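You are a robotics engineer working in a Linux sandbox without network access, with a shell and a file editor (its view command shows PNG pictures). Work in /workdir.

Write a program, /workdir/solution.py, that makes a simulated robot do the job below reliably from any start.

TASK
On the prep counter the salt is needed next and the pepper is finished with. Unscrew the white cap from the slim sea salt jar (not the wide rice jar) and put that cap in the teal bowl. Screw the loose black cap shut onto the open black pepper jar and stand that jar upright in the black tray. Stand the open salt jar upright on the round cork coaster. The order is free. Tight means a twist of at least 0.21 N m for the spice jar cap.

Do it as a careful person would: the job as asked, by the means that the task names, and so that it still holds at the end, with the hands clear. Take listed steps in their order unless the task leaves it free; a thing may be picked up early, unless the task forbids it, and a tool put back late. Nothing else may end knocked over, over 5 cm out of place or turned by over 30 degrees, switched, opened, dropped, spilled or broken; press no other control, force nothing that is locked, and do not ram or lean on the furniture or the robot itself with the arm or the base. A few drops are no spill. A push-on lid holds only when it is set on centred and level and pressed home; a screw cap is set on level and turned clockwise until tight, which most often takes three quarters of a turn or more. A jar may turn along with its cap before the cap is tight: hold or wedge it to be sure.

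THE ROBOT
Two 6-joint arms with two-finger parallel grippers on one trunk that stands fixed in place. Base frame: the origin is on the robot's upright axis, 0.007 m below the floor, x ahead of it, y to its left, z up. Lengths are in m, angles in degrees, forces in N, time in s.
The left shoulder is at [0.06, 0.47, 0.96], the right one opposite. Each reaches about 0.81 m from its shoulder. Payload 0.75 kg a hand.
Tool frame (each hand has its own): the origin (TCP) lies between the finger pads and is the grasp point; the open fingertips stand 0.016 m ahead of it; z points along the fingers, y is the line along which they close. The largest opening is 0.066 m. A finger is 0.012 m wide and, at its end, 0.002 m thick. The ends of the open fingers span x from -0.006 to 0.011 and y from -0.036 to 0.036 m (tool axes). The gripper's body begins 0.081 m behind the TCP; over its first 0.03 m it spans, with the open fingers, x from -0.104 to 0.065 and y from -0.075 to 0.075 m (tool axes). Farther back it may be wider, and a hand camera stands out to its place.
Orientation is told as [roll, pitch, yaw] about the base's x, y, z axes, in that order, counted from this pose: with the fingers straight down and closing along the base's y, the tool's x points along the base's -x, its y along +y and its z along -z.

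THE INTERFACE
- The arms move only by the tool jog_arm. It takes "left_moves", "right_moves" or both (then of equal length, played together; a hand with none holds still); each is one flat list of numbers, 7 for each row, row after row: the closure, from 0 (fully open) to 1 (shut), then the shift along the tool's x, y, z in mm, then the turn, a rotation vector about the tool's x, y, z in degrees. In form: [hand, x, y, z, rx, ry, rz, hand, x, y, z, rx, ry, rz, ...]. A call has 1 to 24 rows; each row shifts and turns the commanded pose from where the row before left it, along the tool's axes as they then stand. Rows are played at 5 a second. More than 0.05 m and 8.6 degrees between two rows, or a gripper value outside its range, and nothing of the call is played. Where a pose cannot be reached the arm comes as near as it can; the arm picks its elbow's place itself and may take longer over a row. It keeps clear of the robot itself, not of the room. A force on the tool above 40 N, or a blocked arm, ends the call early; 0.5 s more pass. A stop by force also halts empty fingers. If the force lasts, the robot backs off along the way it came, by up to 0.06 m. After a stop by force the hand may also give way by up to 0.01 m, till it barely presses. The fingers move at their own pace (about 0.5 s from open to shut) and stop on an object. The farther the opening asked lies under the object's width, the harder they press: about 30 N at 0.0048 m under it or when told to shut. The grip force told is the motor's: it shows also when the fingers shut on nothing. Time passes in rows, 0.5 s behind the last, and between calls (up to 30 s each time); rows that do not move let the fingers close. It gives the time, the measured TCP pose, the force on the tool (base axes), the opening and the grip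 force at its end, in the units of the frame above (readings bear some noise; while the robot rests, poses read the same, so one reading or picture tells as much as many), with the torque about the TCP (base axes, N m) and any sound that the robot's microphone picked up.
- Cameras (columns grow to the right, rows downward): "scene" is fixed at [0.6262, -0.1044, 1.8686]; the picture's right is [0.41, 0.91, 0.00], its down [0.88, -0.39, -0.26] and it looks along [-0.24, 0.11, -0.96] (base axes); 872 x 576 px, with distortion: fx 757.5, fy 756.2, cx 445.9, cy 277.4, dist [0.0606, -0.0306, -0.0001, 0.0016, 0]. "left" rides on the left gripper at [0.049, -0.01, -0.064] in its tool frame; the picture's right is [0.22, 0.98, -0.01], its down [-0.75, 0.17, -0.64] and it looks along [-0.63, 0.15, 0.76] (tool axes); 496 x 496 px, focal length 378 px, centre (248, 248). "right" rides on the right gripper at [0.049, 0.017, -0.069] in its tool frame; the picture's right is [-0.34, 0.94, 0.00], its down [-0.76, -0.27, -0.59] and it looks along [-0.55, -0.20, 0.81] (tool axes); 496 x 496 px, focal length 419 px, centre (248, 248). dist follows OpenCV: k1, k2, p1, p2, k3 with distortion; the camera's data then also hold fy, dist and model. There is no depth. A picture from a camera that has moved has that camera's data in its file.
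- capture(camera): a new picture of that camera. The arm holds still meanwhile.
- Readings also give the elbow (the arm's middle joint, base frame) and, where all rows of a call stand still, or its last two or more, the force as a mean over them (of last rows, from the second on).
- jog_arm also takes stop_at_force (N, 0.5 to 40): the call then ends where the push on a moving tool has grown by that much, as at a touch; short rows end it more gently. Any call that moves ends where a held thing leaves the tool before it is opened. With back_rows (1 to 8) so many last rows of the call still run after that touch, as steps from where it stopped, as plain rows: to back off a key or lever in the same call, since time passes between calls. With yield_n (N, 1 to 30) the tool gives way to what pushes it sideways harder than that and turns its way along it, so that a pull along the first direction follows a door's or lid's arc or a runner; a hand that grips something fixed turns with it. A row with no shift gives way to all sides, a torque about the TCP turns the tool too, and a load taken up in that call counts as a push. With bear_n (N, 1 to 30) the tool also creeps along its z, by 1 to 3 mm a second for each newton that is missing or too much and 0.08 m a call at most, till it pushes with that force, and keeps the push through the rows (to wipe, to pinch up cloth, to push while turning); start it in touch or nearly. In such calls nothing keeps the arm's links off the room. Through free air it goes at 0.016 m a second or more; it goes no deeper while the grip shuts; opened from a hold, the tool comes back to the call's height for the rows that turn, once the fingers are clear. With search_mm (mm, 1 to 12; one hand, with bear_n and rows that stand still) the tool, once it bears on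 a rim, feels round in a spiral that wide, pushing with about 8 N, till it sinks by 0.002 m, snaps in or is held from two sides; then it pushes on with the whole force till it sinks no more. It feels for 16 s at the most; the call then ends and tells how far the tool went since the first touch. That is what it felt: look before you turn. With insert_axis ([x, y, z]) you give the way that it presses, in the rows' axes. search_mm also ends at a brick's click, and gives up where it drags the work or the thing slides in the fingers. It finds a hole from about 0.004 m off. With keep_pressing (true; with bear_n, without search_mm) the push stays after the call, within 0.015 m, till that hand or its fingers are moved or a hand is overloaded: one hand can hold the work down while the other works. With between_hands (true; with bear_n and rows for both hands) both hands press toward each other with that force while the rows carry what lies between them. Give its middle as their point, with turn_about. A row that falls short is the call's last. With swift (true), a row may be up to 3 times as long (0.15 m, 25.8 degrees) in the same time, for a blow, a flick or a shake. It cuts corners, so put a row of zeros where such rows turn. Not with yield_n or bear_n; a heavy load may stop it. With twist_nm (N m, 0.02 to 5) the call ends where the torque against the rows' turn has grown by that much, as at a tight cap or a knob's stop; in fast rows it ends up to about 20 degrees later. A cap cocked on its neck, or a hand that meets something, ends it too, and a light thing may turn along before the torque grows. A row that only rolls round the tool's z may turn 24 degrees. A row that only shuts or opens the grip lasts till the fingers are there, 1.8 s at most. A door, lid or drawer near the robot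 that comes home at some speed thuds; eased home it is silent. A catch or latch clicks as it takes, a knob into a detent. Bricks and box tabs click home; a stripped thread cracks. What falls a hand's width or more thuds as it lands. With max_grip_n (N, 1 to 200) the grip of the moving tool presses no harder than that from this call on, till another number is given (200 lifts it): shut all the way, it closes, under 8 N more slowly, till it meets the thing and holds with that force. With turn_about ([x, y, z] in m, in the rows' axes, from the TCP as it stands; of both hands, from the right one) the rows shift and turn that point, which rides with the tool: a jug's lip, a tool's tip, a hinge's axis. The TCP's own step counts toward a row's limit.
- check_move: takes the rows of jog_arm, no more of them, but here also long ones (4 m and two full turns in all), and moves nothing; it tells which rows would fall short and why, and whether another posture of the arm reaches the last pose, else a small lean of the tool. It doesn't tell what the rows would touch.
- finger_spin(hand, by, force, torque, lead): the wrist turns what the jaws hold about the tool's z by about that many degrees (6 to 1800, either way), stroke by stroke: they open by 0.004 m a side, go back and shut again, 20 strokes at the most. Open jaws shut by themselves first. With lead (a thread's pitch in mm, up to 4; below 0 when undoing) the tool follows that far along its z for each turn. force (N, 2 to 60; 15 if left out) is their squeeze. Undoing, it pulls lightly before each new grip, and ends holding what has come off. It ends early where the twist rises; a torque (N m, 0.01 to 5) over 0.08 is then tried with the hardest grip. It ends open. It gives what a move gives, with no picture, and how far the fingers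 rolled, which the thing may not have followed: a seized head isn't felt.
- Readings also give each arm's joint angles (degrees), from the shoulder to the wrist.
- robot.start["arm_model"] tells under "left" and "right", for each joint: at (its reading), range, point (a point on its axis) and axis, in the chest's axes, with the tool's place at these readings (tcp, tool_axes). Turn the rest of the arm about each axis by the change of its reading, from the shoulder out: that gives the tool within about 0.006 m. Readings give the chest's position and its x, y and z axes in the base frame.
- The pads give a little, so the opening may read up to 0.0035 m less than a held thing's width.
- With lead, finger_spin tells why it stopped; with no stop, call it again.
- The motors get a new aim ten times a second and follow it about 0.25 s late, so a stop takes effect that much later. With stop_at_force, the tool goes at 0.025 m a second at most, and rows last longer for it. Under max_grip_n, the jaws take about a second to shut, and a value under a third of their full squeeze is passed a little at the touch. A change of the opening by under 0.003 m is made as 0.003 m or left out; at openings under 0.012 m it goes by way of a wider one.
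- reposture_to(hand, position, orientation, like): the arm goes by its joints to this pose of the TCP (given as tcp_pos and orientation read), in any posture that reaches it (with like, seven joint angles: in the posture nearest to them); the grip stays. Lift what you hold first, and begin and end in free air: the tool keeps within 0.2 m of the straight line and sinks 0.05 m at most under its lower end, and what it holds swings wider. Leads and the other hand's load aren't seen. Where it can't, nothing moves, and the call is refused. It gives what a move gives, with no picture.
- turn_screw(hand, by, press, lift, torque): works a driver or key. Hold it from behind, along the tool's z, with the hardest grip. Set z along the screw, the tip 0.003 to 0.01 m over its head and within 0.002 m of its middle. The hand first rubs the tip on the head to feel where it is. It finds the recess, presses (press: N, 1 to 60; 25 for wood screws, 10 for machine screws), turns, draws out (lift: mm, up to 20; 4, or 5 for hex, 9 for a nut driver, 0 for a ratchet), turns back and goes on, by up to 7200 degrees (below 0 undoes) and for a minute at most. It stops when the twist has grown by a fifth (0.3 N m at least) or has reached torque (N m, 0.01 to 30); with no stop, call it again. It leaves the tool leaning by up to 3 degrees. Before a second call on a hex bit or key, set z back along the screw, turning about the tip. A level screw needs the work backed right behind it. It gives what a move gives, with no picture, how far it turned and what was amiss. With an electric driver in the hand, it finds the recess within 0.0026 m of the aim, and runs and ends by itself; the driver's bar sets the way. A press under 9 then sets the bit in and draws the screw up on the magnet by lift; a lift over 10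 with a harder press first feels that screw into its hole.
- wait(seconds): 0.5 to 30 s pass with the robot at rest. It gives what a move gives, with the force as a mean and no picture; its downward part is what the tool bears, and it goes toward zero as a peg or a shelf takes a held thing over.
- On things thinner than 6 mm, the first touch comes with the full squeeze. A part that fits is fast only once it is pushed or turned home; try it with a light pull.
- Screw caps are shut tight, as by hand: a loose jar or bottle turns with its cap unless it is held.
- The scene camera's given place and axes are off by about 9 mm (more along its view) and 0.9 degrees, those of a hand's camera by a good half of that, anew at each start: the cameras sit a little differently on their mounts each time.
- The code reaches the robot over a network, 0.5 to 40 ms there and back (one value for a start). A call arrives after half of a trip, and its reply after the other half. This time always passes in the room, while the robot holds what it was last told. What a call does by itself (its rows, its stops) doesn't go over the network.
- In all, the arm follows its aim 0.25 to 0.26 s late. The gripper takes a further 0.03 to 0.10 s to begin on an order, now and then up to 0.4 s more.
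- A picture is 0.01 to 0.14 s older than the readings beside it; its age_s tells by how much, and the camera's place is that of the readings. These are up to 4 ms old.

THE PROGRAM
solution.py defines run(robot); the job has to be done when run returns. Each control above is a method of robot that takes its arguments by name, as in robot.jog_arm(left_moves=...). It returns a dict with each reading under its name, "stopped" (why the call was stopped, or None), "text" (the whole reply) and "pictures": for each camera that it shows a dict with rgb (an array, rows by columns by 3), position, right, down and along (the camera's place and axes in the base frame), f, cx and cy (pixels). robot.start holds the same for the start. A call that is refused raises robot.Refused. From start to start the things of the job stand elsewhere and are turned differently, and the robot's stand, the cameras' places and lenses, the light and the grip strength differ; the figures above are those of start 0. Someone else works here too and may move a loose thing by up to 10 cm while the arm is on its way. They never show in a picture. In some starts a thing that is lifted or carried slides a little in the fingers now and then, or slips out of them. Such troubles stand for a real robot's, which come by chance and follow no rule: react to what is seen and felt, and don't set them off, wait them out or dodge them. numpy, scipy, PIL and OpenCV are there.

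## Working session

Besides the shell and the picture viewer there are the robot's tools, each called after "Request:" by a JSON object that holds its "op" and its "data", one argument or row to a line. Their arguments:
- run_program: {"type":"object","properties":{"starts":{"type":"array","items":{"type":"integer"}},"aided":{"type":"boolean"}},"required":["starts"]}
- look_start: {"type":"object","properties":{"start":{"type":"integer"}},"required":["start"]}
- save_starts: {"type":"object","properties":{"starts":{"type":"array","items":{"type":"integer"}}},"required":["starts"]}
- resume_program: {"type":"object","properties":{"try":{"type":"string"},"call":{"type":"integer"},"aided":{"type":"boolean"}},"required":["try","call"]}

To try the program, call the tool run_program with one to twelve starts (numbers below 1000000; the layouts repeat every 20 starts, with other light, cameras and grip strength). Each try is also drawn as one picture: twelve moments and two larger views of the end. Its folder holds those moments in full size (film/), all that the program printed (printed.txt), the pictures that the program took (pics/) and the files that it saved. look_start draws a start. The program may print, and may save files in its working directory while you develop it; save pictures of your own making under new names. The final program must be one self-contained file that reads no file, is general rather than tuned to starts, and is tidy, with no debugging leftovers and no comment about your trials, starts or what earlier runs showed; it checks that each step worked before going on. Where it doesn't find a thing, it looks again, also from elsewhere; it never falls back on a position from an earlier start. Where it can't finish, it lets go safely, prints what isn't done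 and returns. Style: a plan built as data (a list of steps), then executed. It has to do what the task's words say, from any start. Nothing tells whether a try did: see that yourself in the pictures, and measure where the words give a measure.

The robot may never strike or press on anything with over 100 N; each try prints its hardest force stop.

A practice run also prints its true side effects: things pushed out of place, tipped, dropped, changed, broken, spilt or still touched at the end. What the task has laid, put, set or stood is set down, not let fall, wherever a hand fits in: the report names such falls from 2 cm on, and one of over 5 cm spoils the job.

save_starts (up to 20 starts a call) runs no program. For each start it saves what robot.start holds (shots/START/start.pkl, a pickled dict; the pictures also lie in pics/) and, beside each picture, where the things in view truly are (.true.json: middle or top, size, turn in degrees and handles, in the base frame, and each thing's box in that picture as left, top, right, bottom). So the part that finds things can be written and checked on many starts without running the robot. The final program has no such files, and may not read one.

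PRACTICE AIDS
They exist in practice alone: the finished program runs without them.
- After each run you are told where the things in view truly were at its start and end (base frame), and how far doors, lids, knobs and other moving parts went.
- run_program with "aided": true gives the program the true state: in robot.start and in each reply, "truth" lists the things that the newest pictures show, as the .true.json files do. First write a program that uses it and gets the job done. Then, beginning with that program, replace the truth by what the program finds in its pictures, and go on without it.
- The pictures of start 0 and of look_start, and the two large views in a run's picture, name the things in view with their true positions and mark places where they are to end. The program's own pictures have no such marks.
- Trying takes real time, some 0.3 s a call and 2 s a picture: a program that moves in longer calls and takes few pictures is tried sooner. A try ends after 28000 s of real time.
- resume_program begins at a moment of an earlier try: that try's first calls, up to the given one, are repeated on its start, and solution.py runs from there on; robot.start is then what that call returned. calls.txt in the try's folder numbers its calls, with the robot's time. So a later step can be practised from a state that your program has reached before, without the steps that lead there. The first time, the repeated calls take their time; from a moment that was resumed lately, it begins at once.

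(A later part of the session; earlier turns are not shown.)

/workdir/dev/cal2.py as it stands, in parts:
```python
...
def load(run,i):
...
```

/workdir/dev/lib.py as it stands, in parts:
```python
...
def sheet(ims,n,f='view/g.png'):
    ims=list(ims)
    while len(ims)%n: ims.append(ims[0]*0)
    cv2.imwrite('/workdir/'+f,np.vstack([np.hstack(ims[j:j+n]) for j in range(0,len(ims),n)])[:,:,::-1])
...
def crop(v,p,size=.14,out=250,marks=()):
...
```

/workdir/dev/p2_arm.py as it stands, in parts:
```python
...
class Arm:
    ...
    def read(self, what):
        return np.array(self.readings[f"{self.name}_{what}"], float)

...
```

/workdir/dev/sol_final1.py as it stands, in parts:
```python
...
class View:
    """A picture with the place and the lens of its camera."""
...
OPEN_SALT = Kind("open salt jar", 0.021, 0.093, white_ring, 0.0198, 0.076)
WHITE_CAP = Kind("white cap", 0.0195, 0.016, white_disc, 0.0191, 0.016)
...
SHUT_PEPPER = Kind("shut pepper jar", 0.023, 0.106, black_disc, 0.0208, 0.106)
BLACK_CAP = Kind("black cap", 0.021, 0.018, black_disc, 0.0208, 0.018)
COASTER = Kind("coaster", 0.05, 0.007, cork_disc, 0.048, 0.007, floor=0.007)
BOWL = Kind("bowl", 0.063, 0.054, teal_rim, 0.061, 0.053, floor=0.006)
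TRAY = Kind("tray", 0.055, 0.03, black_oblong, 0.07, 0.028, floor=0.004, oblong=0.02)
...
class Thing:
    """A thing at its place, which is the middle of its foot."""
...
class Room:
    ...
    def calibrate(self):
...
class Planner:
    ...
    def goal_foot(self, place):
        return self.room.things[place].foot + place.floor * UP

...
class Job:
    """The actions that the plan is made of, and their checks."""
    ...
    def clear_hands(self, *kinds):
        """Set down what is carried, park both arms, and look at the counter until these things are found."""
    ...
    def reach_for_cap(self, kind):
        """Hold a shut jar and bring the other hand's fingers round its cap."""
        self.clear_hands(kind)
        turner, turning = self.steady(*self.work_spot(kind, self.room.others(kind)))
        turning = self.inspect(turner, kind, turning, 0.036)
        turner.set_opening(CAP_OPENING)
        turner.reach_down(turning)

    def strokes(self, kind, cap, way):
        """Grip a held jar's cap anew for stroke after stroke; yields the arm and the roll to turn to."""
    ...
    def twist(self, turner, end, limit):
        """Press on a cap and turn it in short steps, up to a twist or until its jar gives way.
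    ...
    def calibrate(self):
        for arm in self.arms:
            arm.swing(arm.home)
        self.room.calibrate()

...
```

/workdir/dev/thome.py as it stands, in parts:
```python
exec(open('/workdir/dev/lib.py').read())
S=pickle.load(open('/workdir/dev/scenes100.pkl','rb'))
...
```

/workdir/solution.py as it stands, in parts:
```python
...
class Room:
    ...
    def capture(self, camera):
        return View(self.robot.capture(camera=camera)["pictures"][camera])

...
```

Request:
{"op": "run_program", "data": {
  "starts": [109,110,111,112,113,114,115,116,117,118,119,120]
}}

```text
start 109: the program ran to its end; ended at 740 s after 735 calls; force stops 0; side effects: none; picture: runs/035_start109/film.png
truly, at the start (base frame, m): spice jar middle [0.486, 0.058, 0.938], turned 101.0 degrees; spice jar cap middle [0.486, 0.058, 0.98], turned 101.0 degrees; bowl middle [0.582, 0.126, 0.917], turned -81.0 degrees; spice jar middle [0.376, -0.293, 0.943], turned 121.0 degrees; takeout tray middle [0.354, 0.159, 0.906], turned -158.0 degrees; coaster middle [0.471, -0.193, 0.895], turned 69.0 degrees; spice jar cap middle [0.339, -0.064, 0.9], turned -73.0 degrees; lentil jar lid middle [0.592, -0.165, 0.996], turned -90.0 degrees; spice jar cap middle [0.561, 0.03, 0.989], turned -90.0 degrees; rice jar lid middle [0.591, -0.06, 0.996], turned -90.0 degrees; spice jar middle [0.561, 0.03, 0.943], turned -90.0 degrees; lentil jar middle [0.592, -0.165, 0.946], turned -90.0 degrees; rice jar middle [0.591, -0.06, 0.946], turned -90.0 degrees; banana piece middle [0.589, -0.266, 0.904], turned -90.0 degrees; banana piece middle [0.589, -0.314, 0.904], turned -70.0 degrees; spice jar cap middle [0.641, 0.025, 0.989], turned -80.0 degrees
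truly, at the end (base frame, m): spice jar middle [0.47, -0.191, 0.944], turned 50.0 degrees; spice jar cap middle [0.59, 0.12, 0.906], turned 94.0 degrees; bowl middle [0.582, 0.126, 0.917], turned -81.0 degrees; spice jar middle [0.357, 0.154, 0.947], turned 160.0 degrees; takeout tray middle [0.354, 0.159, 0.906], turned -158.0 degrees; coaster middle [0.471, -0.193, 0.895], turned 69.0 degrees; kitchen timer minute button middle [0.539, -0.538, 0.912], slid to -0.0 (shut 0.0, open 0.003); kitchen timer second button middle [0.539, -0.565, 0.912], slid to -0.0 (shut 0.0, open 0.003); spice jar cap middle [0.357, 0.154, 0.993], turned 129.0 degrees; kitchen timer start button middle [0.539, -0.592, 0.912], slid to -0.0 (shut 0.0, open 0.003); kitchen timer middle [0.555, -0.565, 0.9], turned -90.0 degrees; drinking glass middle [0.605, 0.441, 0.938], turned -72.0 degrees; banana piece middle [0.589, -0.314, 0.904], turned -70.0 degrees; chopping board middle [0.604, 0.61, 0.897], turned -90.0 degrees; dough ball middle [0.612, 0.317, 0.913], turned -89.0 degrees; spoon middle [0.633, -0.48, 0.895], turned -82.0 degrees
truly, parts that move: probe thermometer button slides from 0 (shut) to 3 (open) mm: -0 at the start, -0 to -0 on the way, -0 at the end; kitchen timer minute button slides from 0 (shut) to 3 (open) mm: -0 at the start, -0 to -0 on the way, -0 at the end; kitchen timer second button slides from 0 (shut) to 3 (open) mm: -0 at the start, -0 to -0 on the way, -0 at the end; kitchen timer start button slides from 0 (shut) to 3 (open) mm: -0 at the start, -0 to -0 on the way, -0 at the end
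The job is done.

start 110: the program ran to its end; ended at 657 s after 652 calls; force stops 0; side effects: none; picture: runs/035_start110/film.png
truly, at the start (base frame, m): spice jar middle [0.39, 0.108, 0.946], turned 176.0 degrees; spice jar cap middle [0.39, 0.108, 0.988], turned 176.0 degrees; bowl middle [0.6, 0.184, 0.926], turned -87.0 degrees; spice jar middle [0.464, -0.258, 0.951], turned 68.0 degrees; takeout tray middle [0.365, 0.242, 0.915], turned 77.0 degrees; coaster middle [0.47, 0.013, 0.903], turned 81.0 degrees; spice jar cap middle [0.397, -0.101, 0.909], turned -88.0 degrees; spice jar cap middle [0.581, 0.078, 0.997], turned -94.0 degrees; spice jar middle [0.581, 0.078, 0.951], turned -94.0 degrees; rice jar lid middle [0.605, -0.014, 1.005], turned -94.0 degrees; lentil jar lid middle [0.625, -0.116, 1.005], turned -123.0 degrees; banana piece middle [0.578, -0.217, 0.913], turned -99.0 degrees; spice jar cap middle [0.66, 0.068, 0.997], turned -84.0 degrees; banana piece middle [0.57, -0.264, 0.913], turned -79.0 degrees; rice jar middle [0.605, -0.014, 0.955], turned -94.0 degrees; lentil jar middle [0.625, -0.116, 0.955], turned -123.0 degrees
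truly, at the end (base frame, m): spice jar middle [0.472, 0.016, 0.953], turned 166.0 degrees; spice jar cap middle [0.612, 0.178, 0.914], turned -171.0 degrees; bowl middle [0.6, 0.184, 0.926], turned -87.0 degrees; spice jar middle [0.363, 0.241, 0.955], turned 118.0 degrees; takeout tray middle [0.365, 0.242, 0.915], turned 77.0 degrees; coaster middle [0.47, 0.013, 0.903], turned 81.0 degrees; spice jar cap middle [0.363, 0.241, 1.001], turned 132.0 degrees; kitchen timer minute button middle [0.52, -0.487, 0.921], slid to -0.0 (shut 0.0, open 0.003); kitchen timer second button middle [0.519, -0.514, 0.921], slid to -0.0 (shut 0.0, open 0.003); kitchen timer start button middle [0.517, -0.541, 0.921], slid to -0.0 (shut 0.0, open 0.003); kitchen timer middle [0.535, -0.515, 0.909], turned -94.0 degrees; drinking glass middle [0.637, 0.485, 0.951], turned -94.0 degrees; spoon middle [0.618, -0.436, 0.904], turned -86.0 degrees; banana piece middle [0.57, -0.264, 0.913], turned -79.0 degrees; dough ball middle [0.639, 0.367, 0.921], turned -94.0 degrees; side plate middle [0.638, 0.345, 0.911], turned -94.0 degrees
truly, parts that move: kitchen timer minute button slides from 0 (shut) to 3 (open) mm: -0 at the start, -0 to -0 on the way, -0 at the end; kitchen timer second button slides from 0 (shut) to 3 (open) mm: -0 at the start, -0 to -0 on the way, -0 at the end; kitchen timer start button slides from 0 (shut) to 3 (open) mm: -0 at the start, -0 to -0 on the way, -0 at the end
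The job is done.

start 111: the program ran to its end; ended at 773 s after 776 calls; force stops 0; side effects: none; picture: runs/035_start111/film.png
truly, at the start (base frame, m): spice jar middle [0.522, 0.098, 0.944], turned 87.0 degrees; spice jar cap middle [0.522, 0.098, 0.986], turned 87.0 degrees; bowl middle [0.702, 0.124, 0.924], turned -111.0 degrees; spice jar middle [0.443, -0.223, 0.949], turned 151.0 degrees; takeout tray middle [0.382, 0.187, 0.913], turned 102.0 degrees; coaster middle [0.536, -0.111, 0.901], turned 29.0 degrees; spice jar cap middle [0.418, -0.079, 0.907], turned -120.0 degrees; orange half middle [0.604, 0.626, 0.927], turned -37.0 degrees; spice jar cap middle [0.652, 0.021, 0.995], turned -94.0 degrees; rice jar lid middle [0.675, -0.071, 1.003], turned -94.0 degrees; spice jar middle [0.652, 0.021, 0.949], turned -94.0 degrees; lentil jar lid middle [0.686, -0.177, 1.003], turned -96.0 degrees; orange half middle [0.657, 0.687, 0.927], turned -37.0 degrees; rice jar middle [0.675, -0.071, 0.953], turned -94.0 degrees
truly, at the end (base frame, m): spice jar middle [0.535, -0.11, 0.951], turned 53.0 degrees; spice jar cap middle [0.711, 0.118, 0.912], turned 42.0 degrees; bowl middle [0.702, 0.124, 0.924], turned -111.0 degrees; spice jar middle [0.382, 0.184, 0.953], turned 177.0 degrees; takeout tray middle [0.382, 0.187, 0.913], turned 102.0 degrees; coaster middle [0.536, -0.111, 0.901], turned 29.0 degrees; spice jar cap middle [0.382, 0.184, 0.999], turned 24.0 degrees; kitchen timer minute button middle [0.586, -0.544, 0.919], slid to -0.0 (shut 0.0, open 0.003); kitchen timer second button middle [0.584, -0.571, 0.919], slid to -0.0 (shut 0.0, open 0.003); kitchen timer start button middle [0.582, -0.598,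 0.919], slid to -0.0 (shut 0.0, open 0.003); kitchen timer middle [0.599, -0.572, 0.907], turned -94.0 degrees; orange half middle [0.604, 0.626, 0.927], turned -37.0 degrees; banana piece middle [0.632, -0.348, 0.911], turned -55.0 degrees; banana piece middle [0.62, -0.302, 0.911], turned -75.0 degrees; berry tray middle [0.648, -0.319, 0.91], turned -75.0 degrees; lime half middle [0.678, 0.564, 0.923], turned -37.0 degrees
truly, parts that move: kitchen timer minute button slides from 0 (shut) to 3 (open) mm: -0 at the start, -0 to -0 on the way, -0 at the end; kitchen timer second button slides from 0 (shut) to 3 (open) mm: -0 at the start, -0 to -0 on the way, -0 at the end; kitchen timer start button slides from 0 (shut) to 3 (open) mm: -0 at the start, -0 to -0 on the way, -0 at the end
Could not stand the pepper jar in the tray: the shut pepper jar has slid in the fingers.
The job is done.

start 112: the program ran to its end; ended at 698 s after 695 calls; force stops 0; side effects: spice jar cap was let fall 2 cm into its place; picture: runs/035_start112/film.png
truly, at the start (base frame, m): spice jar middle [0.412, 0.068, 0.947], turned -84.0 degrees; spice jar cap middle [0.412, 0.068, 0.989], turned -84.0 degrees; bowl middle [0.688, 0.179, 0.928], turned -81.0 degrees; spice jar middle [0.477, -0.154, 0.952], turned 10.0 degrees; takeout tray middle [0.517, 0.271, 0.916], turned -121.0 degrees; coaster middle [0.527, 0.04, 0.904], turned -142.0 degrees; spice jar cap middle [0.427, -0.027, 0.91], turned -75.0 degrees; rice jar lid middle [0.65, -0.018, 1.006], turned -103.0 degrees; spice jar cap middle [0.675, 0.077, 0.998], turned -93.0 degrees; spice jar middle [0.675, 0.077, 0.952], turned -93.0 degrees; rice jar middle [0.65, -0.018, 0.956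], turned -103.0 degrees; lentil jar lid middle [0.694, -0.119, 1.006], turned -93.0 degrees
truly, at the end (base frame, m): spice jar middle [0.528, 0.041, 0.954], turned -75.0 degrees; spice jar cap middle [0.7, 0.173, 0.916], turned -90.0 degrees; bowl middle [0.688, 0.179, 0.928], turned -81.0 degrees; spice jar middle [0.517, 0.269, 0.956], turned 48.0 degrees; takeout tray middle [0.517, 0.27, 0.916], turned -121.0 degrees; coaster middle [0.527, 0.04, 0.904], turned -142.0 degrees; spice jar cap middle [0.517, 0.269, 1.002], turned 115.0 degrees; kitchen timer minute button middle [0.619, -0.488, 0.922], slid to -0.0 (shut 0.0, open 0.003); kitchen timer second button middle [0.617, -0.515, 0.922], slid to -0.0 (shut 0.0, open 0.003); kitchen timer start button middle [0.616, -0.542, 0.922], slid to -0.0 (shut 0.0, open 0.003); kitchen timer middle [0.633, -0.516, 0.91], turned -93.0 degrees; drinking glass middle [0.669, 0.492, 0.948], turned -43.0 degrees
truly, parts that move: kitchen timer minute button slides from 0 (shut) to 3 (open) mm: -0 at the start, -0 to -0 on the way, -0 at the end; kitchen timer second button slides from 0 (shut) to 3 (open) mm: -0 at the start, -0 to -0 on the way, -0 at the end; kitchen timer start button slides from 0 (shut) to 3 (open) mm: -0 at the start, -0 to -0 on the way, -0 at the end
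The job is done.

start 113: the program ran to its end; ended at 670 s after 658 calls; force stops 0; side effects: none; picture: runs/035_start113/film.png
truly, at the start (base frame, m): spice jar middle [0.352, 0.092, 0.956], turned -73.0 degrees; spice jar cap middle [0.352, 0.092, 0.998], turned -73.0 degrees; bowl middle [0.613, 0.131, 0.936], turned -81.0 degrees; spice jar middle [0.502, -0.191, 0.961], turned -121.0 degrees; takeout tray middle [0.38, 0.235, 0.924], turned 177.0 degrees; coaster middle [0.499, -0.1, 0.913], turned -1.0 degrees; spice jar cap middle [0.386, -0.15, 0.918], turned -117.0 degrees; spice jar cap middle [0.596, 0.021, 1.007], turned -92.0 degrees; rice jar lid middle [0.623, -0.07, 1.014], turned -92.0 degrees; spice jar middle [0.596, 0.021, 0.961], turned -92.0 degrees; rice jar middle [0.623, -0.07, 0.964], turned -92.0 degrees; banana piece middle [0.549, -0.325, 0.922], turned -114.0 degrees; lentil jar lid middle [0.661, -0.173, 1.014], turned -76.0 degrees; banana piece middle [0.582, -0.29, 0.922], turned -134.0 degrees; lentil jar middle [0.661, -0.173, 0.964], turned -76.0 degrees; berry tray middle [0.582, -0.323, 0.922], turned -134.0 degrees
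truly, at the end (base frame, m): spice jar middle [0.501, -0.098, 0.963], turned -90.0 degrees; spice jar cap middle [0.621, 0.123, 0.924], turned -85.0 degrees; bowl middle [0.613, 0.131, 0.936], turned -81.0 degrees; spice jar middle [0.383, 0.236, 0.965], turned -77.0 degrees; takeout tray middle [0.38, 0.235, 0.924], turned 177.0 degrees; coaster middle [0.499, -0.1, 0.913], turned -1.0 degrees; spice jar cap middle [0.383, 0.236, 1.011], turned 63.0 degrees; kitchen timer minute button middle [0.556, -0.546, 0.93], slid to -0.0 (shut 0.0, open 0.003); kitchen timer second button middle [0.555, -0.573, 0.93], slid to -0.0 (shut 0.0, open 0.003); kitchen timer start button middle [0.555, -0.6, 0.93], slid to -0.0 (shut 0.0, open 0.003); drinking glass middle [0.595, 0.422, 0.957], turned -69.0 degrees; banana piece middle [0.549, -0.325, 0.922], turned -114.0 degrees; kitchen timer middle [0.571, -0.574, 0.918], turned -92.0 degrees; mango piece middle [0.582, -0.356, 0.923], turned -74.0 degrees; berry tray middle [0.582, -0.323, 0.922], turned -134.0 degrees; lime half middle [0.612, 0.57, 0.934], turned -92.0 degrees
truly, parts that move: kitchen timer minute button slides from 0 (shut) to 3 (open) mm: -0 at the start, -0 to -0 on the way, -0 at the end; kitchen timer second button slides from 0 (shut) to 3 (open) mm: -0 at the start, -0 to -0 on the way, -0 at the end; kitchen timer start button slides from 0 (shut) to 3 (open) mm: -0 at the start, -0 to -0 on the way, -0 at the end
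The job is done.

start 114: the program ran to its end; ended at 794 s after 805 calls; force stops 0; side effects: none; picture: runs/035_start114/film.png
truly, at the start (base frame, m): spice jar middle [0.365, -0.021, 0.945], turned 150.0 degrees; spice jar cap middle [0.365, -0.021, 0.987], turned 150.0 degrees; bowl middle [0.642, 0.087, 0.924], turned -82.0 degrees; spice jar middle [0.439, -0.308, 0.95], turned -175.0 degrees; takeout tray middle [0.423, 0.11, 0.913], turned -124.0 degrees; coaster middle [0.455, -0.097, 0.902], turned 0.0 degrees; spice jar cap middle [0.395, -0.189, 0.907], turned -71.0 degrees; lentil jar lid middle [0.603, -0.21, 1.003], turned -95.0 degrees; rice jar lid middle [0.612, -0.106, 1.003], turned -95.0 degrees; spice jar cap middle [0.589, -0.014, 0.996], turned -95.0 degrees; lentil jar middle [0.603, -0.21, 0.953], turned -95.0 degrees; rice jar middle [0.612, -0.106, 0.953], turned -95.0 degrees; spice jar middle [0.589, -0.014, 0.95], turned -95.0 degrees; banana piece middle [0.597, -0.312, 0.911], turned -93.0 degrees; banana piece middle [0.595, -0.36, 0.911], turned -73.0 degrees; spice jar cap middle [0.669, -0.025, 0.996], turned -85.0 degrees
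truly, at the end (base frame, m): spice jar middle [0.456, -0.097, 0.952], turned 160.0 degrees; spice jar cap middle [0.647, 0.077, 0.913], turned 167.0 degrees; bowl middle [0.642, 0.087, 0.924], turned -82.0 degrees; spice jar middle [0.473, 0.095, 0.954], turned -128.0 degrees; takeout tray middle [0.473, 0.097, 0.913], turned -124.0 degrees; coaster middle [0.455, -0.097, 0.902], turned 0.0 degrees; kitchen timer minute button middle [0.517, -0.577, 0.919], slid to -0.0 (shut 0.0, open 0.003); kitchen timer second button middle [0.515, -0.604, 0.919], slid to -0.0 (shut 0.0, open 0.003); kitchen timer start button middle [0.513, -0.631, 0.919], slid to -0.0 (shut 0.0, open 0.003); kitchen timer middle [0.531, -0.606, 0.907], turned -95.0 degrees; banana piece middle [0.595, -0.36, 0.911], turned -73.0 degrees; drinking glass middle [0.639, 0.392, 0.946], turned -113.0 degrees; banana piece middle [0.597, -0.312, 0.911], turned -93.0 degrees; lime half middle [0.639, 0.533, 0.922], turned -95.0 degrees; spoon middle [0.616, -0.529, 0.902], turned -87.0 degrees; berry tray middle [0.619, -0.337, 0.911], turned -93.0 degrees
truly, parts that move: kitchen timer minute button slides from 0 (shut) to 3 (open) mm: -0 at the start, -0 to -0 on the way, -0 at the end; kitchen timer second button slides from 0 (shut) to 3 (open) mm: -0 at the start, -0 to -0 on the way, -0 at the end; kitchen timer start button slides from 0 (shut) to 3 (open) mm: -0 at the start, -0 to -0 on the way, -0 at the end
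Could not unscrew the white cap from the salt jar: the tray is not where it was.
Could not set the black cap on the pepper jar: the pepper jar has slid in the fingers.
The job is done.

start 115: the program ran to its end; ended at 780 s after 764 calls; force stops 0; side effects: spice jar cap was let fall 3 cm into its place; picture: runs/035_start115/film.png
truly, at the start (base frame, m): spice jar middle [0.432, -0.024, 0.939], turned -136.0 degrees; spice jar cap middle [0.432, -0.024, 0.981], turned -136.0 degrees; bowl middle [0.712, 0.132, 0.919], turned -20.0 degrees; spice jar middle [0.427, -0.183, 0.944], turned 54.0 degrees; takeout tray middle [0.484, 0.303, 0.907], turned -151.0 degrees; coaster middle [0.529, -0.068, 0.896], turned 77.0 degrees; spice jar cap middle [0.37, -0.114, 0.901], turned -96.0 degrees; spice jar cap middle [0.624, 0.04, 0.99], turned -95.0 degrees; spice jar middle [0.624, 0.04, 0.944], turned -95.0 degrees; lentil jar lid middle [0.639, -0.157, 0.997], turned -95.0 degrees; rice jar lid middle [0.657, -0.053, 0.997], turned -78.0 degrees; lentil jar middle [0.639, -0.157, 0.947], turned -95.0 degrees; rice jar middle [0.657, -0.053, 0.947], turned -78.0 degrees
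truly, at the end (base frame, m): spice jar middle [0.53, -0.067, 0.945], turned -145.0 degrees; spice jar cap middle [0.719, 0.127, 0.907], turned -124.0 degrees; bowl middle [0.712, 0.132, 0.919], turned -20.0 degrees; spice jar middle [0.486, 0.302, 0.948], turned 93.0 degrees; takeout tray middle [0.484, 0.303, 0.907], turned -151.0 degrees; coaster middle [0.529, -0.068, 0.896], turned 77.0 degrees; spice jar cap middle [0.486, 0.302, 0.994], turned 80.0 degrees; kitchen timer minute button middle [0.555, -0.524, 0.913], slid to -0.0 (shut 0.0, open 0.003); kitchen timer second button middle [0.553, -0.551, 0.913], slid to -0.0 (shut 0.0, open 0.003); kitchen timer start button middle [0.551, -0.578, 0.913], slid to -0.0 (shut 0.0, open 0.003); kitchen timer middle [0.569, -0.553, 0.901], turned -95.0 degrees; banana piece middle [0.624, -0.305, 0.905], turned -75.0 degrees; drinking glass middle [0.687, 0.446, 0.945], turned -95.0 degrees; lime half middle [0.671, 0.588, 0.917], turned -95.0 degrees; spoon middle [0.672, -0.46, 0.896], turned -79.0 degrees
truly, parts that move: kitchen timer minute button slides from 0 (shut) to 3 (open) mm: -0 at the start, -0 to -0 on the way, -0 at the end; kitchen timer second button slides from 0 (shut) to 3 (open) mm: -0 at the start, -0 to -0 on the way, -0 at the end; kitchen timer start button slides from 0 (shut) to 3 (open) mm: -0 at the start, -0 to -0 on the way, -0 at the end
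Could not stand the open salt jar on the coaster: the open salt jar has slid in the fingers.
Could not stand the pepper jar in the tray: the shut pepper jar has slid in the fingers.
The job is done.

start 116: the program ran to its end; ended at 714 s after 715 calls; force stops 0; side effects: none; picture: runs/035_start116/film.png
truly, at the start (base frame, m): spice jar middle [0.525, -0.085, 0.946], turned -62.0 degrees; spice jar cap middle [0.525, -0.085, 0.988], turned -62.0 degrees; bowl middle [0.611, 0.087, 0.927], turned -88.0 degrees; spice jar middle [0.474, -0.303, 0.951], turned -12.0 degrees; takeout tray middle [0.384, 0.21, 0.915], turned 27.0 degrees; coaster middle [0.368, -0.079, 0.903], turned 92.0 degrees; spice jar cap middle [0.32, -0.165, 0.909], turned -126.0 degrees; lime half middle [0.58, 0.525, 0.925], turned -89.0 degrees; orange half middle [0.583, 0.609, 0.93], turned -89.0 degrees; drinking glass middle [0.64, 0.392, 0.948], turned -103.0 degrees; chopping board middle [0.625, 0.554, 0.906], turned -89.0 degrees; grapefruit half middle [0.661, 0.513, 0.934], turned -89.0 degrees; lentil jar lid middle [0.625, -0.221, 1.005], turned -89.0 degrees; rice jar lid middle [0.623, -0.116, 1.005], turned -89.0 degrees; spice jar cap middle [0.591, -0.027, 0.997], turned -89.0 degrees; orange half middle [0.664, 0.606, 0.93], turned -89.0 degrees
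truly, at the end (base frame, m): spice jar middle [0.372, -0.074, 0.953], turned -45.0 degrees; spice jar cap middle [0.618, 0.078, 0.915], turned -40.0 degrees; bowl middle [0.611, 0.087, 0.927], turned -88.0 degrees; spice jar middle [0.389, 0.209, 0.955], turned 49.0 degrees; takeout tray middle [0.384, 0.21, 0.915], turned 27.0 degrees; coaster middle [0.368, -0.079, 0.903], turned 92.0 degrees; spice jar cap middle [0.389, 0.209, 1.001], turned 115.0 degrees; lime half middle [0.58, 0.525, 0.925], turned -89.0 degrees; kitchen timer minute button middle [0.578, -0.595, 0.921], slid to -0.0 (shut 0.0, open 0.003); orange half middle [0.583, 0.609, 0.93], turned -89.0 degrees; kitchen timer second button middle [0.579, -0.622, 0.921], slid to -0.0 (shut 0.0, open 0.003); kitchen timer start button middle [0.58, -0.649, 0.921], slid to -0.0 (shut 0.0, open 0.003); drinking glass middle [0.64, 0.392, 0.948], turned -103.0 degrees; kitchen timer middle [0.595, -0.622, 0.909], turned -89.0 degrees; chopping board middle [0.625, 0.554, 0.906], turned -89.0 degrees; grapefruit half middle [0.661, 0.513, 0.934], turned -89.0 degrees
truly, parts that move: kitchen timer minute button slides from 0 (shut) to 3 (open) mm: -0 at the start, -0 to -0 on the way, -0 at the end; kitchen timer second button slides from 0 (shut) to 3 (open) mm: -0 at the start, -0 to -0 on the way, -0 at the end; kitchen timer start button slides from 0 (shut) to 3 (open) mm: -0 at the start, -0 to -0 on the way, -0 at the end; probe thermometer button slides from 0 (shut) to 3 (open) mm: -0 at the start, -0 to -0 on the way, -0 at the end
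The job is done.

start 117: the program ran to its end; ended at 729 s after 721 calls; force stops 0; side effects: none; picture: runs/035_start117/film.png
truly, at the start (base frame, m): spice jar middle [0.433, 0.129, 0.956], turned 67.0 degrees; spice jar cap middle [0.433, 0.129, 0.998], turned 67.0 degrees; bowl middle [0.676, 0.13, 0.937], turned -84.0 degrees; spice jar middle [0.469, -0.249, 0.961], turned -22.0 degrees; takeout tray middle [0.383, 0.267, 0.925], turned -99.0 degrees; coaster middle [0.501, -0.099, 0.913], turned 125.0 degrees; spice jar cap middle [0.365, -0.096, 0.919], turned -53.0 degrees; spice jar cap middle [0.625, 0.032, 1.008], turned -95.0 degrees; lentil jar lid middle [0.637, -0.165, 1.015], turned -95.0 degrees; rice jar lid middle [0.646, -0.06, 1.015], turned -95.0 degrees; spice jar middle [0.625, 0.032, 0.961], turned -95.0 degrees; lentil jar middle [0.637, -0.165, 0.965], turned -95.0 degrees; rice jar middle [0.646, -0.06, 0.965], turned -95.0 degrees
truly, at the end (base frame, m): spice jar middle [0.504, -0.097, 0.963], turned 53.0 degrees; spice jar cap middle [0.685, 0.125, 0.925], turned 71.0 degrees; bowl middle [0.676, 0.13, 0.937], turned -84.0 degrees; spice jar middle [0.383, 0.262, 0.965], turned 28.0 degrees; takeout tray middle [0.383, 0.267, 0.925], turned -99.0 degrees; coaster middle [0.501, -0.099, 0.913], turned 125.0 degrees; spice jar cap middle [0.383, 0.262, 1.012], turned 168.0 degrees; kitchen timer minute button middle [0.549, -0.531, 0.931], slid to -0.0 (shut 0.0, open 0.003); kitchen timer second button middle [0.547, -0.558, 0.931], slid to -0.0 (shut 0.0, open 0.003); kitchen timer start button middle [0.544, -0.585, 0.931], slid to -0.0 (shut 0.0, open 0.003); kitchen timer middle [0.563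, -0.56, 0.919], turned -95.0 degrees; spoon middle [0.648, -0.483, 0.914], turned -87.0 degrees; orange half middle [0.623, 0.65, 0.942], turned -44.0 degrees; banana piece middle [0.651, -0.332, 0.923], turned -66.0 degrees; dough ball middle [0.644, 0.318, 0.931], turned -67.0 degrees; drinking glass middle [0.691, 0.438, 0.961], turned -95.0 degrees
truly, parts that move: probe thermometer button slides from 0 (shut) to 3 (open) mm: -0 at the start, -0 to -0 on the way, -0 at the end; kitchen timer minute button slides from 0 (shut) to 3 (open) mm: -0 at the start, -0 to -0 on the way, -0 at the end; kitchen timer second button slides from 0 (shut) to 3 (open) mm: -0 at the start, -0 to -0 on the way, -0 at the end; kitchen timer start button slides from 0 (shut) to 3 (open) mm: -0 at the start, -0 to -0 on the way, -0 at the end; kitchen scale tare button slides from 0 (shut) to 2 (open) mm: -0 at the start, -0 to -0 on the way, -0 at the end
The job is done.

start 118: the program ran to its end; ended at 668 s after 677 calls; force stops 0; side effects: spice jar cap was let fall 2 cm into its place; picture: runs/035_start118/film.png
truly, at the start (base frame, m): spice jar middle [0.381, -0.059, 0.945], turned -87.0 degrees; spice jar cap middle [0.381, -0.059, 0.987], turned -87.0 degrees; bowl middle [0.639, 0.043, 0.925], turned -100.0 degrees; spice jar middle [0.378, -0.347, 0.95], turned 14.0 degrees; takeout tray middle [0.396, 0.212, 0.913], turned 57.0 degrees; coaster middle [0.472, -0.151, 0.902], turned -100.0 degrees; spice jar cap middle [0.382, -0.251, 0.907], turned -67.0 degrees; rice jar lid middle [0.626, -0.162, 1.003], turned -94.0 degrees; spice jar cap middle [0.602, -0.07, 0.996], turned -94.0 degrees; banana piece middle [0.561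, -0.384, 0.912], turned -58.0 degrees; rice jar middle [0.626, -0.162, 0.954], turned -94.0 degrees; spice jar middle [0.602, -0.07, 0.95], turned -94.0 degrees; lentil jar lid middle [0.664, -0.262, 1.003], turned -94.0 degrees; drinking glass middle [0.626, 0.338, 0.951], turned -81.0 degrees; mango piece middle [0.6, -0.36, 0.913], turned -18.0 degrees; lime half middle [0.644, 0.481, 0.923], turned -94.0 degrees
truly, at the end (base frame, m): spice jar middle [0.474, -0.149, 0.952], turned -95.0 degrees; spice jar cap middle [0.647, 0.038, 0.913], turned -75.0 degrees; bowl middle [0.639, 0.043, 0.925], turned -100.0 degrees; spice jar middle [0.397, 0.21, 0.954], turned 60.0 degrees; takeout tray middle [0.396, 0.212, 0.913], turned 57.0 degrees; coaster middle [0.472, -0.151, 0.902], turned -100.0 degrees; spice jar cap middle [0.397, 0.21, 1.0], turned -22.0 degrees; banana piece middle [0.561, -0.384, 0.912], turned -58.0 degrees; kitchen timer minute button middle [0.538, -0.635, 0.919], slid to -0.0 (shut 0.0, open 0.003); banana piece middle [0.586, -0.425, 0.912], turned -38.0 degrees; kitchen timer second button middle [0.536, -0.662, 0.919], slid to -0.0 (shut 0.0, open 0.003); berry tray middle [0.593, -0.392, 0.911], turned -58.0 degrees; kitchen timer start button middle [0.534, -0.689, 0.919], slid to -0.0 (shut 0.0, open 0.003); mango piece middle [0.6, -0.36, 0.913], turned -18.0 degrees; kitchen timer middle [0.552, -0.663, 0.907], turned -94.0 degrees; drinking glass middle [0.626, 0.338, 0.951], turned -81.0 degrees
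truly, parts that move: kitchen timer minute button slides from 0 (shut) to 3 (open) mm: -0 at the start, -0 to -0 on the way, -0 at the end; kitchen timer second button slides from 0 (shut) to 3 (open) mm: -0 at the start, -0 to -0 on the way, -0 at the end; kitchen timer start button slides from 0 (shut) to 3 (open) mm: -0 at the start, -0 to -0 on the way, -0 at the end
The job is done.

start 119: the program ran to its end; ended at 833 s after 810 calls; force stops 0; side effects: none; picture: runs/035_start119/film.png
truly, at the start (base frame, m): spice jar middle [0.375, -0.033, 0.947], turned -79.0 degrees; spice jar cap middle [0.375, -0.033, 0.989], turned -79.0 degrees; bowl middle [0.588, 0.107, 0.928], turned -90.0 degrees; spice jar middle [0.493, -0.316, 0.952], turned 5.0 degrees; takeout tray middle [0.34, 0.104, 0.916], turned -160.0 degrees; coaster middle [0.516, -0.171, 0.904], turned 26.0 degrees; spice jar cap middle [0.341, -0.193, 0.91], turned -57.0 degrees; spice jar cap middle [0.59, -0.001, 0.998], turned -86.0 degrees; lentil jar lid middle [0.633, -0.194, 1.006], turned -86.0 degrees; spice jar middle [0.59, -0.001, 0.952], turned -86.0 degrees; lentil jar middle [0.633, -0.194, 0.956], turned -86.0 degrees; rice jar lid middle [0.677, -0.099, 1.006], turned -59.0 degrees; spice jar cap middle [0.67, -0.001, 0.998], turned -76.0 degrees; banana piece middle [0.643, -0.314, 0.914], turned -80.0 degrees; rice jar middle [0.677, -0.099, 0.956], turned -59.0 degrees; spice jar middle [0.67, -0.001, 0.952], turned -76.0 degrees
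truly, at the end (base frame, m): spice jar middle [0.516, -0.173, 0.954], turned -99.0 degrees; spice jar cap middle [0.599, 0.101, 0.916], turned -59.0 degrees; bowl middle [0.588, 0.107, 0.928], turned -90.0 degrees; spice jar middle [0.341, 0.107, 0.956], turned 49.0 degrees; takeout tray middle [0.34, 0.104, 0.916], turned -160.0 degrees; coaster middle [0.516, -0.171, 0.904], turned 26.0 degrees; lime half middle [0.554, 0.546, 0.926], turned -86.0 degrees; drinking glass middle [0.612, 0.413, 0.954], turned -65.0 degrees; orange half middle [0.552, 0.641, 0.931], turned -86.0 degrees; kitchen timer minute button middle [0.604, -0.57, 0.922], slid to -0.0 (shut 0.0, open 0.003); spice jar cap middle [0.341, 0.107, 1.002], turned 139.0 degrees; chopping board middle [0.597, 0.58, 0.907], turned -86.0 degrees; kitchen timer second button middle [0.606, -0.597, 0.922], slid to -0.0 (shut 0.0, open 0.003); grapefruit half middle [0.635, 0.535, 0.932], turned -86.0 degrees; kitchen timer start button middle [0.608, -0.624, 0.922], slid to -0.0 (shut 0.0, open 0.003); kitchen timer middle [0.622, -0.596, 0.91], turned -86.0 degrees
truly, parts that move: kitchen timer second button slides from 0 (shut) to 3 (open) mm: -0 at the start, -0 to -0 on the way, -0 at the end; kitchen timer start button slides from 0 (shut) to 3 (open) mm: -0 at the start, -0 to -0 on the way, -0 at the end; kitchen timer minute button slides from 0 (shut) to 3 (open) mm: -0 at the start, -0 to -0 on the way, -0 at the end; probe thermometer button slides from 0 (shut) to 3 (open) mm: -0 at the start, -0 to -0 on the way, -0 at the end
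Could not set the black cap on the pepper jar: the pepper jar has slid in the fingers.
The job is done.

start 120: the program ran to its end; ended at 730 s after 727 calls; force stops 0; side effects: none; picture: runs/035_start120/film.png
truly, at the start (base frame, m): spice jar middle [0.51, 0.131, 0.953], turned 100.0 degrees; spice jar cap middle [0.51, 0.131, 0.995], turned 100.0 degrees; bowl middle [0.676, 0.196, 0.934], turned -68.0 degrees; spice jar middle [0.482, -0.186, 0.958], turned -142.0 degrees; takeout tray middle [0.473, 0.259, 0.922], turned 117.0 degrees; coaster middle [0.54, -0.043, 0.91], turned -91.0 degrees; spice jar cap middle [0.416, -0.029, 0.916], turned -142.0 degrees; orange half middle [0.605, 0.731, 0.938], turned -77.0 degrees; lime half middle [0.618, 0.648, 0.932], turned -77.0 degrees; spice jar cap middle [0.653, 0.095, 1.004], turned -83.0 degrees; rice jar lid middle [0.693, 0.009, 1.012], turned -83.0 degrees
truly, at the end (base frame, m): spice jar middle [0.54, -0.039, 0.96], turned 73.0 degrees; spice jar cap middle [0.682, 0.185, 0.922], turned 92.0 degrees; bowl middle [0.676, 0.196, 0.934], turned -68.0 degrees; spice jar middle [0.474, 0.261, 0.962], turned -104.0 degrees; takeout tray middle [0.473, 0.259, 0.922], turned 117.0 degrees; coaster middle [0.54, -0.043, 0.91], turned -91.0 degrees; spice jar cap middle [0.474, 0.261, 1.008], turned -13.0 degrees; dough ball middle [0.659, 0.39, 0.928], turned -83.0 degrees; side plate middle [0.661, 0.368, 0.918], turned -83.0 degrees; dough ball middle [0.664, 0.345, 0.928], turned -83.0 degrees; kitchen timer minute button middle [0.694, -0.472, 0.928], slid to -0.0 (shut 0.0, open 0.003); kitchen timer second button middle [0.697, -0.499, 0.928], slid to -0.0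 (shut 0.0, open 0.003)
truly, parts that move: kitchen timer minute button slides from 0 (shut) to 3 (open) mm: -0 at the start, -0 to -0 on the way, -0 at the end; kitchen timer second button slides from 0 (shut) to 3 (open) mm: -0 at the start, -0 to -0 on the way, -0 at the end; kitchen timer start button slides from 0 (shut) to 3 (open) mm: -0 at the start, -0 to -0 on the way, -0 at the end
The job is done.
```

```bash
cd /workdir; ls runs/035_start114 runs/035_start114/film | tr '\n' ' '; ls runs/035_start114/pics | tail -4; tail -3 runs/035_start114/calls.txt | cut -c1-300; f=$(ls runs/035_start114/pics/*scene*.json | tail -1); echo $f; head -c 600 $f
```

```text
runs/035_start114: calls.txt film film.png pics printed.txt solution.py  runs/035_start114/film: 00_0s.png 01_238s.png 02_371s.png 03_406s.png 04_521s.png 05_553s.png 06_619s.png 07_736s.png 08_758s.png 09_763s.png 10_767s.png 11_794s.png 815_left.json
815_left.png
839_scene.json
839_scene.png
803 792.9 s reposture_to
804 793.6 s jog_arm
805 793.6 s capture
runs/035_start114/pics/839_scene.json
{"position": [0.3446, -0.2204, 1.8301], "right": [0.9986, 0.0525, 0.0], "down": [0.0512, -0.9745, -0.2183], "along": [-0.0115, 0.218, -0.9759], "f": 601.5, "cx": 423.8, "cy": 270.7, "fy": 600.3, "dist": [0.0714, 0.0009, -0.0002, 0.0014, 0], "model": "radial", "age_s": 0.088}
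```

```bash
cd /workdir && cat > dev/ends.py <<'EOF'
exec(open('/workdir/dev/lib.py').read())
ims=[]
for run in sys.argv[1:]:
    f=max(glob.glob(run+'/pics/*_scene.json'),key=lambda s:int(s.split('/')[-1].split('_')[0])); d=json.load(open(f)); d['rgb']=cv2.imread(f[:-4]+'png')[:,:,::-1]
    im=crop(View(d),np.array([.5,.07,.93]),.66,400); cv2.putText(im,run.split('start')[1],(4,20),0,.7,(255,255,0),2); ims.append(im)
sheet(ims,4)
EOF
python dev/ends.py runs/035_*
```

```text
(no output)
```

View /workdir/view/g.png

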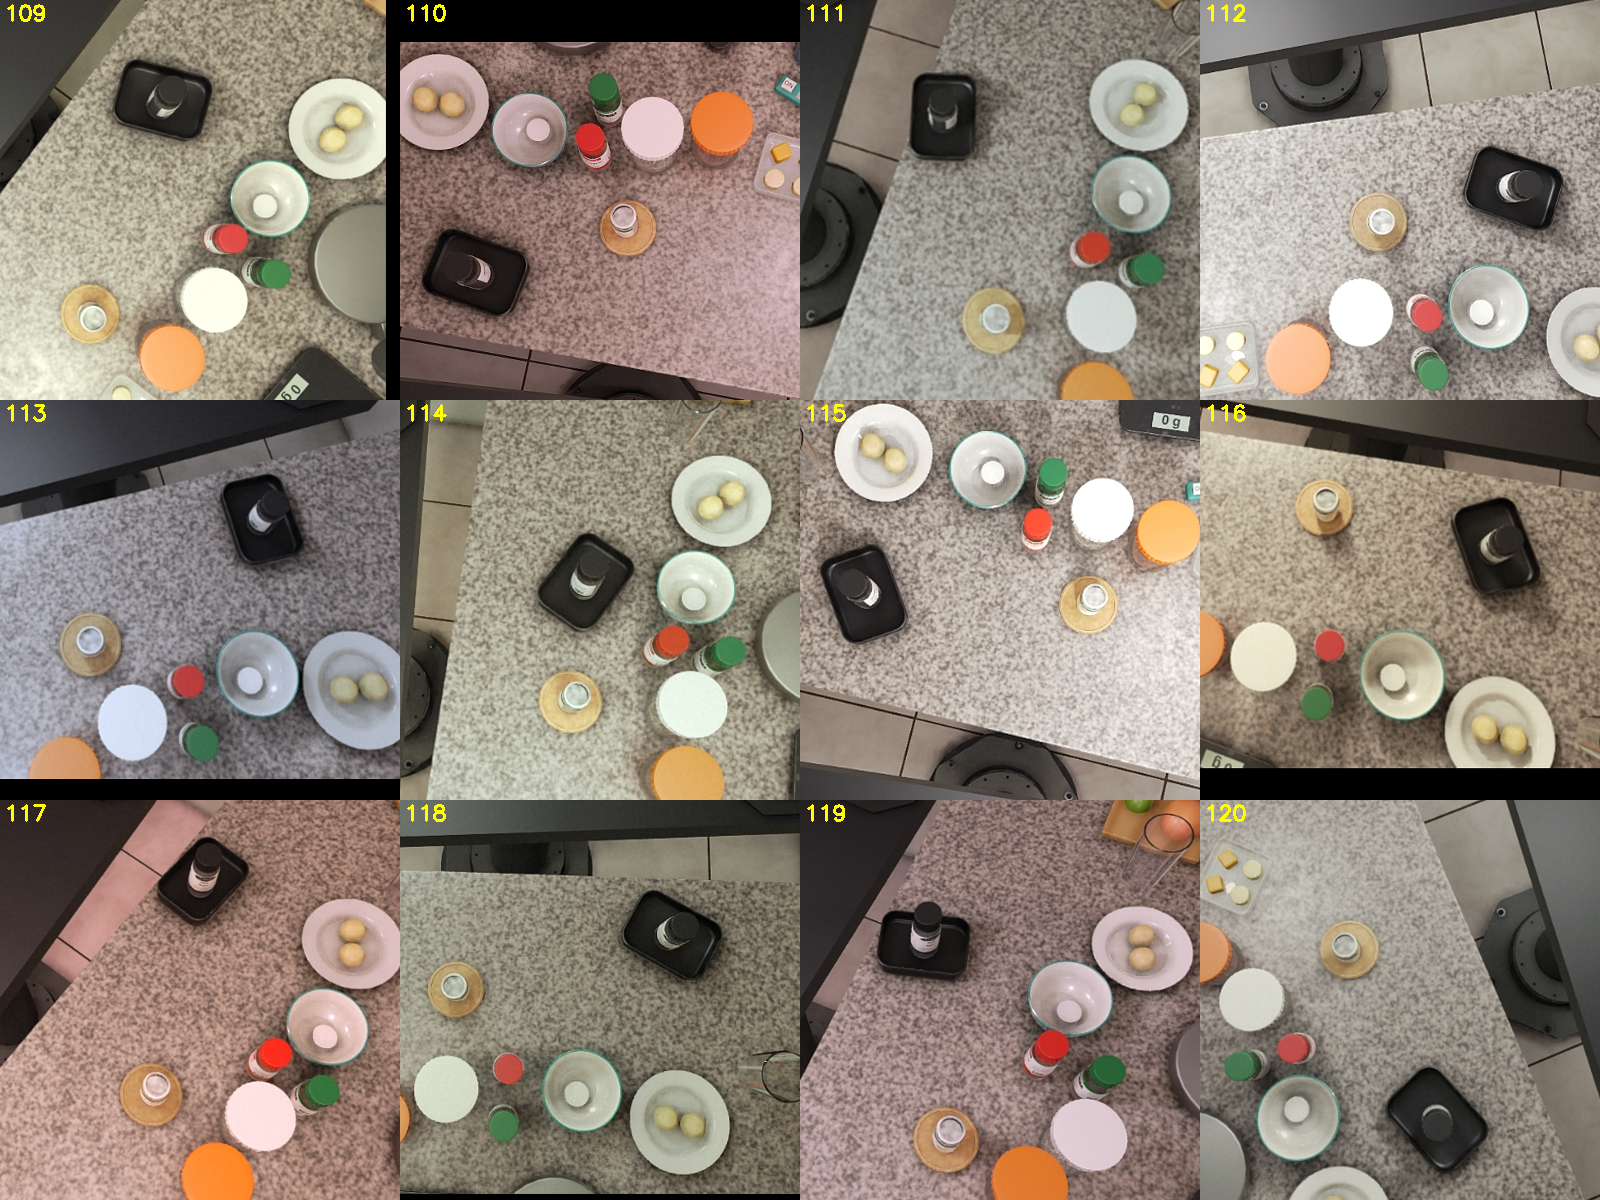

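```bash
cd /workdir; cp dev/sol_final1.py solution.py; cat >> solution.py <<'EOF'


def run(robot):
    job = Job(robot)
    job.things.clear()
    job.things.update(dict.fromkeys([COASTER, BOWL, TRAY]))
    job.calibrate()
    job.clear_hands()
    for kind, place in ((WHITE_CAP, BOWL), (OPEN_SALT, COASTER), (SHUT_PEPPER, TRAY)):
        job.things[kind] = Thing(kind, job.planner.goal_foot(place))
    for attempt in range(4):
        try:
            job.reach_for_cap(SHUT_PEPPER)
            break
        except Setback as trouble:
            print(trouble)
    for turner, end in job.strokes(SHUT_PEPPER, BLACK_CAP, -1):
        print("undoing twists", np.round(job.twist(turner, end, 1.2), 2))
        break
    job.clear_hands()
EOF
python -m py_compile solution.py
```

```text
(no output)
```

Request:
{"op": "resume_program", "data": {
  "try": "035_start114",
  "call": 805
}}

```text
start 114: the program crashed; ended at 794 s after 0 calls; force stops 0; side effects: none; picture: runs/036_start114/film.png
truly, at the start (base frame, m): spice jar middle [0.365, -0.021, 0.945], turned 150.0 degrees; spice jar cap middle [0.365, -0.021, 0.987], turned 150.0 degrees; bowl middle [0.642, 0.087, 0.924], turned -82.0 degrees; spice jar middle [0.439, -0.308, 0.95], turned -175.0 degrees; takeout tray middle [0.423, 0.11, 0.913], turned -124.0 degrees; coaster middle [0.455, -0.097, 0.902], turned 0.0 degrees; spice jar cap middle [0.395, -0.189, 0.907], turned -71.0 degrees; lentil jar lid middle [0.603, -0.21, 1.003], turned -95.0 degrees; rice jar lid middle [0.612, -0.106, 1.003], turned -95.0 degrees; spice jar cap middle [0.589, -0.014, 0.996], turned -95.0 degrees; lentil jar middle [0.603, -0.21, 0.953], turned -95.0 degrees; rice jar middle [0.612,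 -0.106, 0.953], turned -95.0 degrees; spice jar middle [0.589, -0.014, 0.95], turned -95.0 degrees; banana piece middle [0.597, -0.312, 0.911], turned -93.0 degrees; banana piece middle [0.595, -0.36, 0.911], turned -73.0 degrees; spice jar cap middle [0.669, -0.025, 0.996], turned -85.0 degrees
truly, at the end (base frame, m): spice jar middle [0.456, -0.097, 0.952], turned 160.0 degrees; spice jar cap middle [0.647, 0.077, 0.913], turned 167.0 degrees; bowl middle [0.642, 0.087, 0.924], turned -82.0 degrees; spice jar middle [0.473, 0.095, 0.954], turned -128.0 degrees; takeout tray middle [0.473, 0.097, 0.913], turned -124.0 degrees; coaster middle [0.455, -0.097, 0.902], turned 0.0 degrees; kitchen timer minute button middle [0.517, -0.577, 0.919], slid to -0.0 (shut 0.0, open 0.003); kitchen timer second button middle [0.515, -0.604, 0.919], slid to -0.0 (shut 0.0, open 0.003); kitchen timer start button middle [0.513, -0.631, 0.919], slid to -0.0 (shut 0.0, open 0.003); kitchen timer middle [0.531, -0.606, 0.907], turned -95.0 degrees; banana piece middle [0.595, -0.36, 0.911], turned -73.0 degrees; drinking glass middle [0.639, 0.392, 0.946], turned -113.0 degrees; banana piece middle [0.597, -0.312, 0.911], turned -93.0 degrees; lime half middle [0.639, 0.533, 0.922], turned -95.0 degrees; spoon middle [0.616, -0.529, 0.902], turned -87.0 degrees; berry tray middle [0.619, -0.337, 0.911], turned -93.0 degrees
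truly, parts that move: kitchen timer minute button slides from 0 (shut) to 3 (open) mm: -0 at the start, -0 to -0 on the way, -0 at the end; kitchen timer second button slides from 0 (shut) to 3 (open) mm: -0 at the start, -0 to -0 on the way, -0 at the end; kitchen timer start button slides from 0 (shut) to 3 (open) mm: -0 at the start, -0 to -0 on the way, -0 at the end
Traceback (most recent call last):
  File "solution.py", line 1764, in run
    job = Job(robot)
  File "solution.py", line 1408, in __init__
    self.arms = [Arm(robot, name, readings) for name in ("right", "left")]
                 ~~~^^^^^^^^^^^^^^^^^^^^^^^
  File "solution.py", line 228, in __init__
    view = View(robot.start["pictures"][name])
                ~~~~~~~~~~~~~~~~~~~~~~~^^^^^^
KeyError: 'right'
```

```bash
cd /workdir && python - <<'EOF'
s=open('solution.py').read()
a='''    job = Job(robot)
    job.things.clear()'''
assert s.count(a)==1
s=s.replace(a,'''    for name in ("right", "left"):
        robot.start["pictures"][name] = robot.capture(camera=name)["pictures"][name]
'''+a)
open('solution.py','w').write(s)
EOF
```

```text
(no output)
```

Request:
{"op": "resume_program", "data": {
  "try": "035_start114",
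  "call": 805
}}

```text
start 114: the program ran to its end; ended at 997 s after 200 calls; force stops 0; side effects: none; picture: runs/037_start114/film.png
truly, at the start (base frame, m): spice jar middle [0.365, -0.021, 0.945], turned 150.0 degrees; spice jar cap middle [0.365, -0.021, 0.987], turned 150.0 degrees; bowl middle [0.642, 0.087, 0.924], turned -82.0 degrees; spice jar middle [0.439, -0.308, 0.95], turned -175.0 degrees; takeout tray middle [0.423, 0.11, 0.913], turned -124.0 degrees; coaster middle [0.455, -0.097, 0.902], turned 0.0 degrees; spice jar cap middle [0.395, -0.189, 0.907], turned -71.0 degrees; lentil jar lid middle [0.603, -0.21, 1.003], turned -95.0 degrees; rice jar lid middle [0.612, -0.106, 1.003], turned -95.0 degrees; spice jar cap middle [0.589, -0.014, 0.996], turned -95.0 degrees; lentil jar middle [0.603, -0.21, 0.953], turned -95.0 degrees; rice jar middle [0.612, -0.106, 0.953], turned -95.0 degrees; spice jar middle [0.589, -0.014, 0.95], turned -95.0 degrees; banana piece middle [0.597, -0.312, 0.911], turned -93.0 degrees; banana piece middle [0.595, -0.36, 0.911], turned -73.0 degrees; spice jar cap middle [0.669, -0.025, 0.996], turned -85.0 degrees
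truly, at the end (base frame, m): spice jar middle [0.456, -0.097, 0.952], turned 160.0 degrees; spice jar cap middle [0.647, 0.077, 0.913], turned 167.0 degrees; bowl middle [0.642, 0.087, 0.924], turned -82.0 degrees; spice jar middle [0.363, 0.164, 0.95], turned -128.0 degrees; takeout tray middle [0.474, 0.097, 0.913], turned -124.0 degrees; coaster middle [0.455, -0.097, 0.902], turned 0.0 degrees; kitchen timer minute button middle [0.517, -0.577, 0.919], slid to -0.0 (shut 0.0, open 0.003); kitchen timer second button middle [0.515, -0.604, 0.919], slid to -0.0 (shut 0.0, open 0.003); spice jar cap middle [0.363, 0.164, 0.997], turned 42.0 degrees; kitchen timer start button middle [0.513, -0.631, 0.919], slid to -0.0 (shut 0.0, open 0.003); kitchen timer middle [0.531, -0.606, 0.907], turned -95.0 degrees; banana piece middle [0.595, -0.36, 0.911], turned -73.0 degrees; drinking glass middle [0.639, 0.392, 0.946], turned -113.0 degrees; banana piece middle [0.597, -0.312, 0.911], turned -93.0 degrees; lime half middle [0.639, 0.533, 0.922], turned -95.0 degrees; spoon middle [0.616, -0.529, 0.902], turned -87.0 degrees
truly, parts that move: kitchen timer minute button slides from 0 (shut) to 3 (open) mm: -0 at the start, -0 to -0 on the way, -0 at the end; kitchen timer second button slides from 0 (shut) to 3 (open) mm: -0 at the start, -0 to -0 on the way, -0 at the end; kitchen timer start button slides from 0 (shut) to 3 (open) mm: -0 at the start, -0 to -0 on the way, -0 at the end; probe thermometer button slides from 0 (shut) to 3 (open) mm: -0 at the start, -0 to -0 on the way, -0 at the end
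undoing twists [ 0.    0.4   0.37  0.27  0.15  0.05  0.03 -0.03  0.05  0.08  0.05]
```

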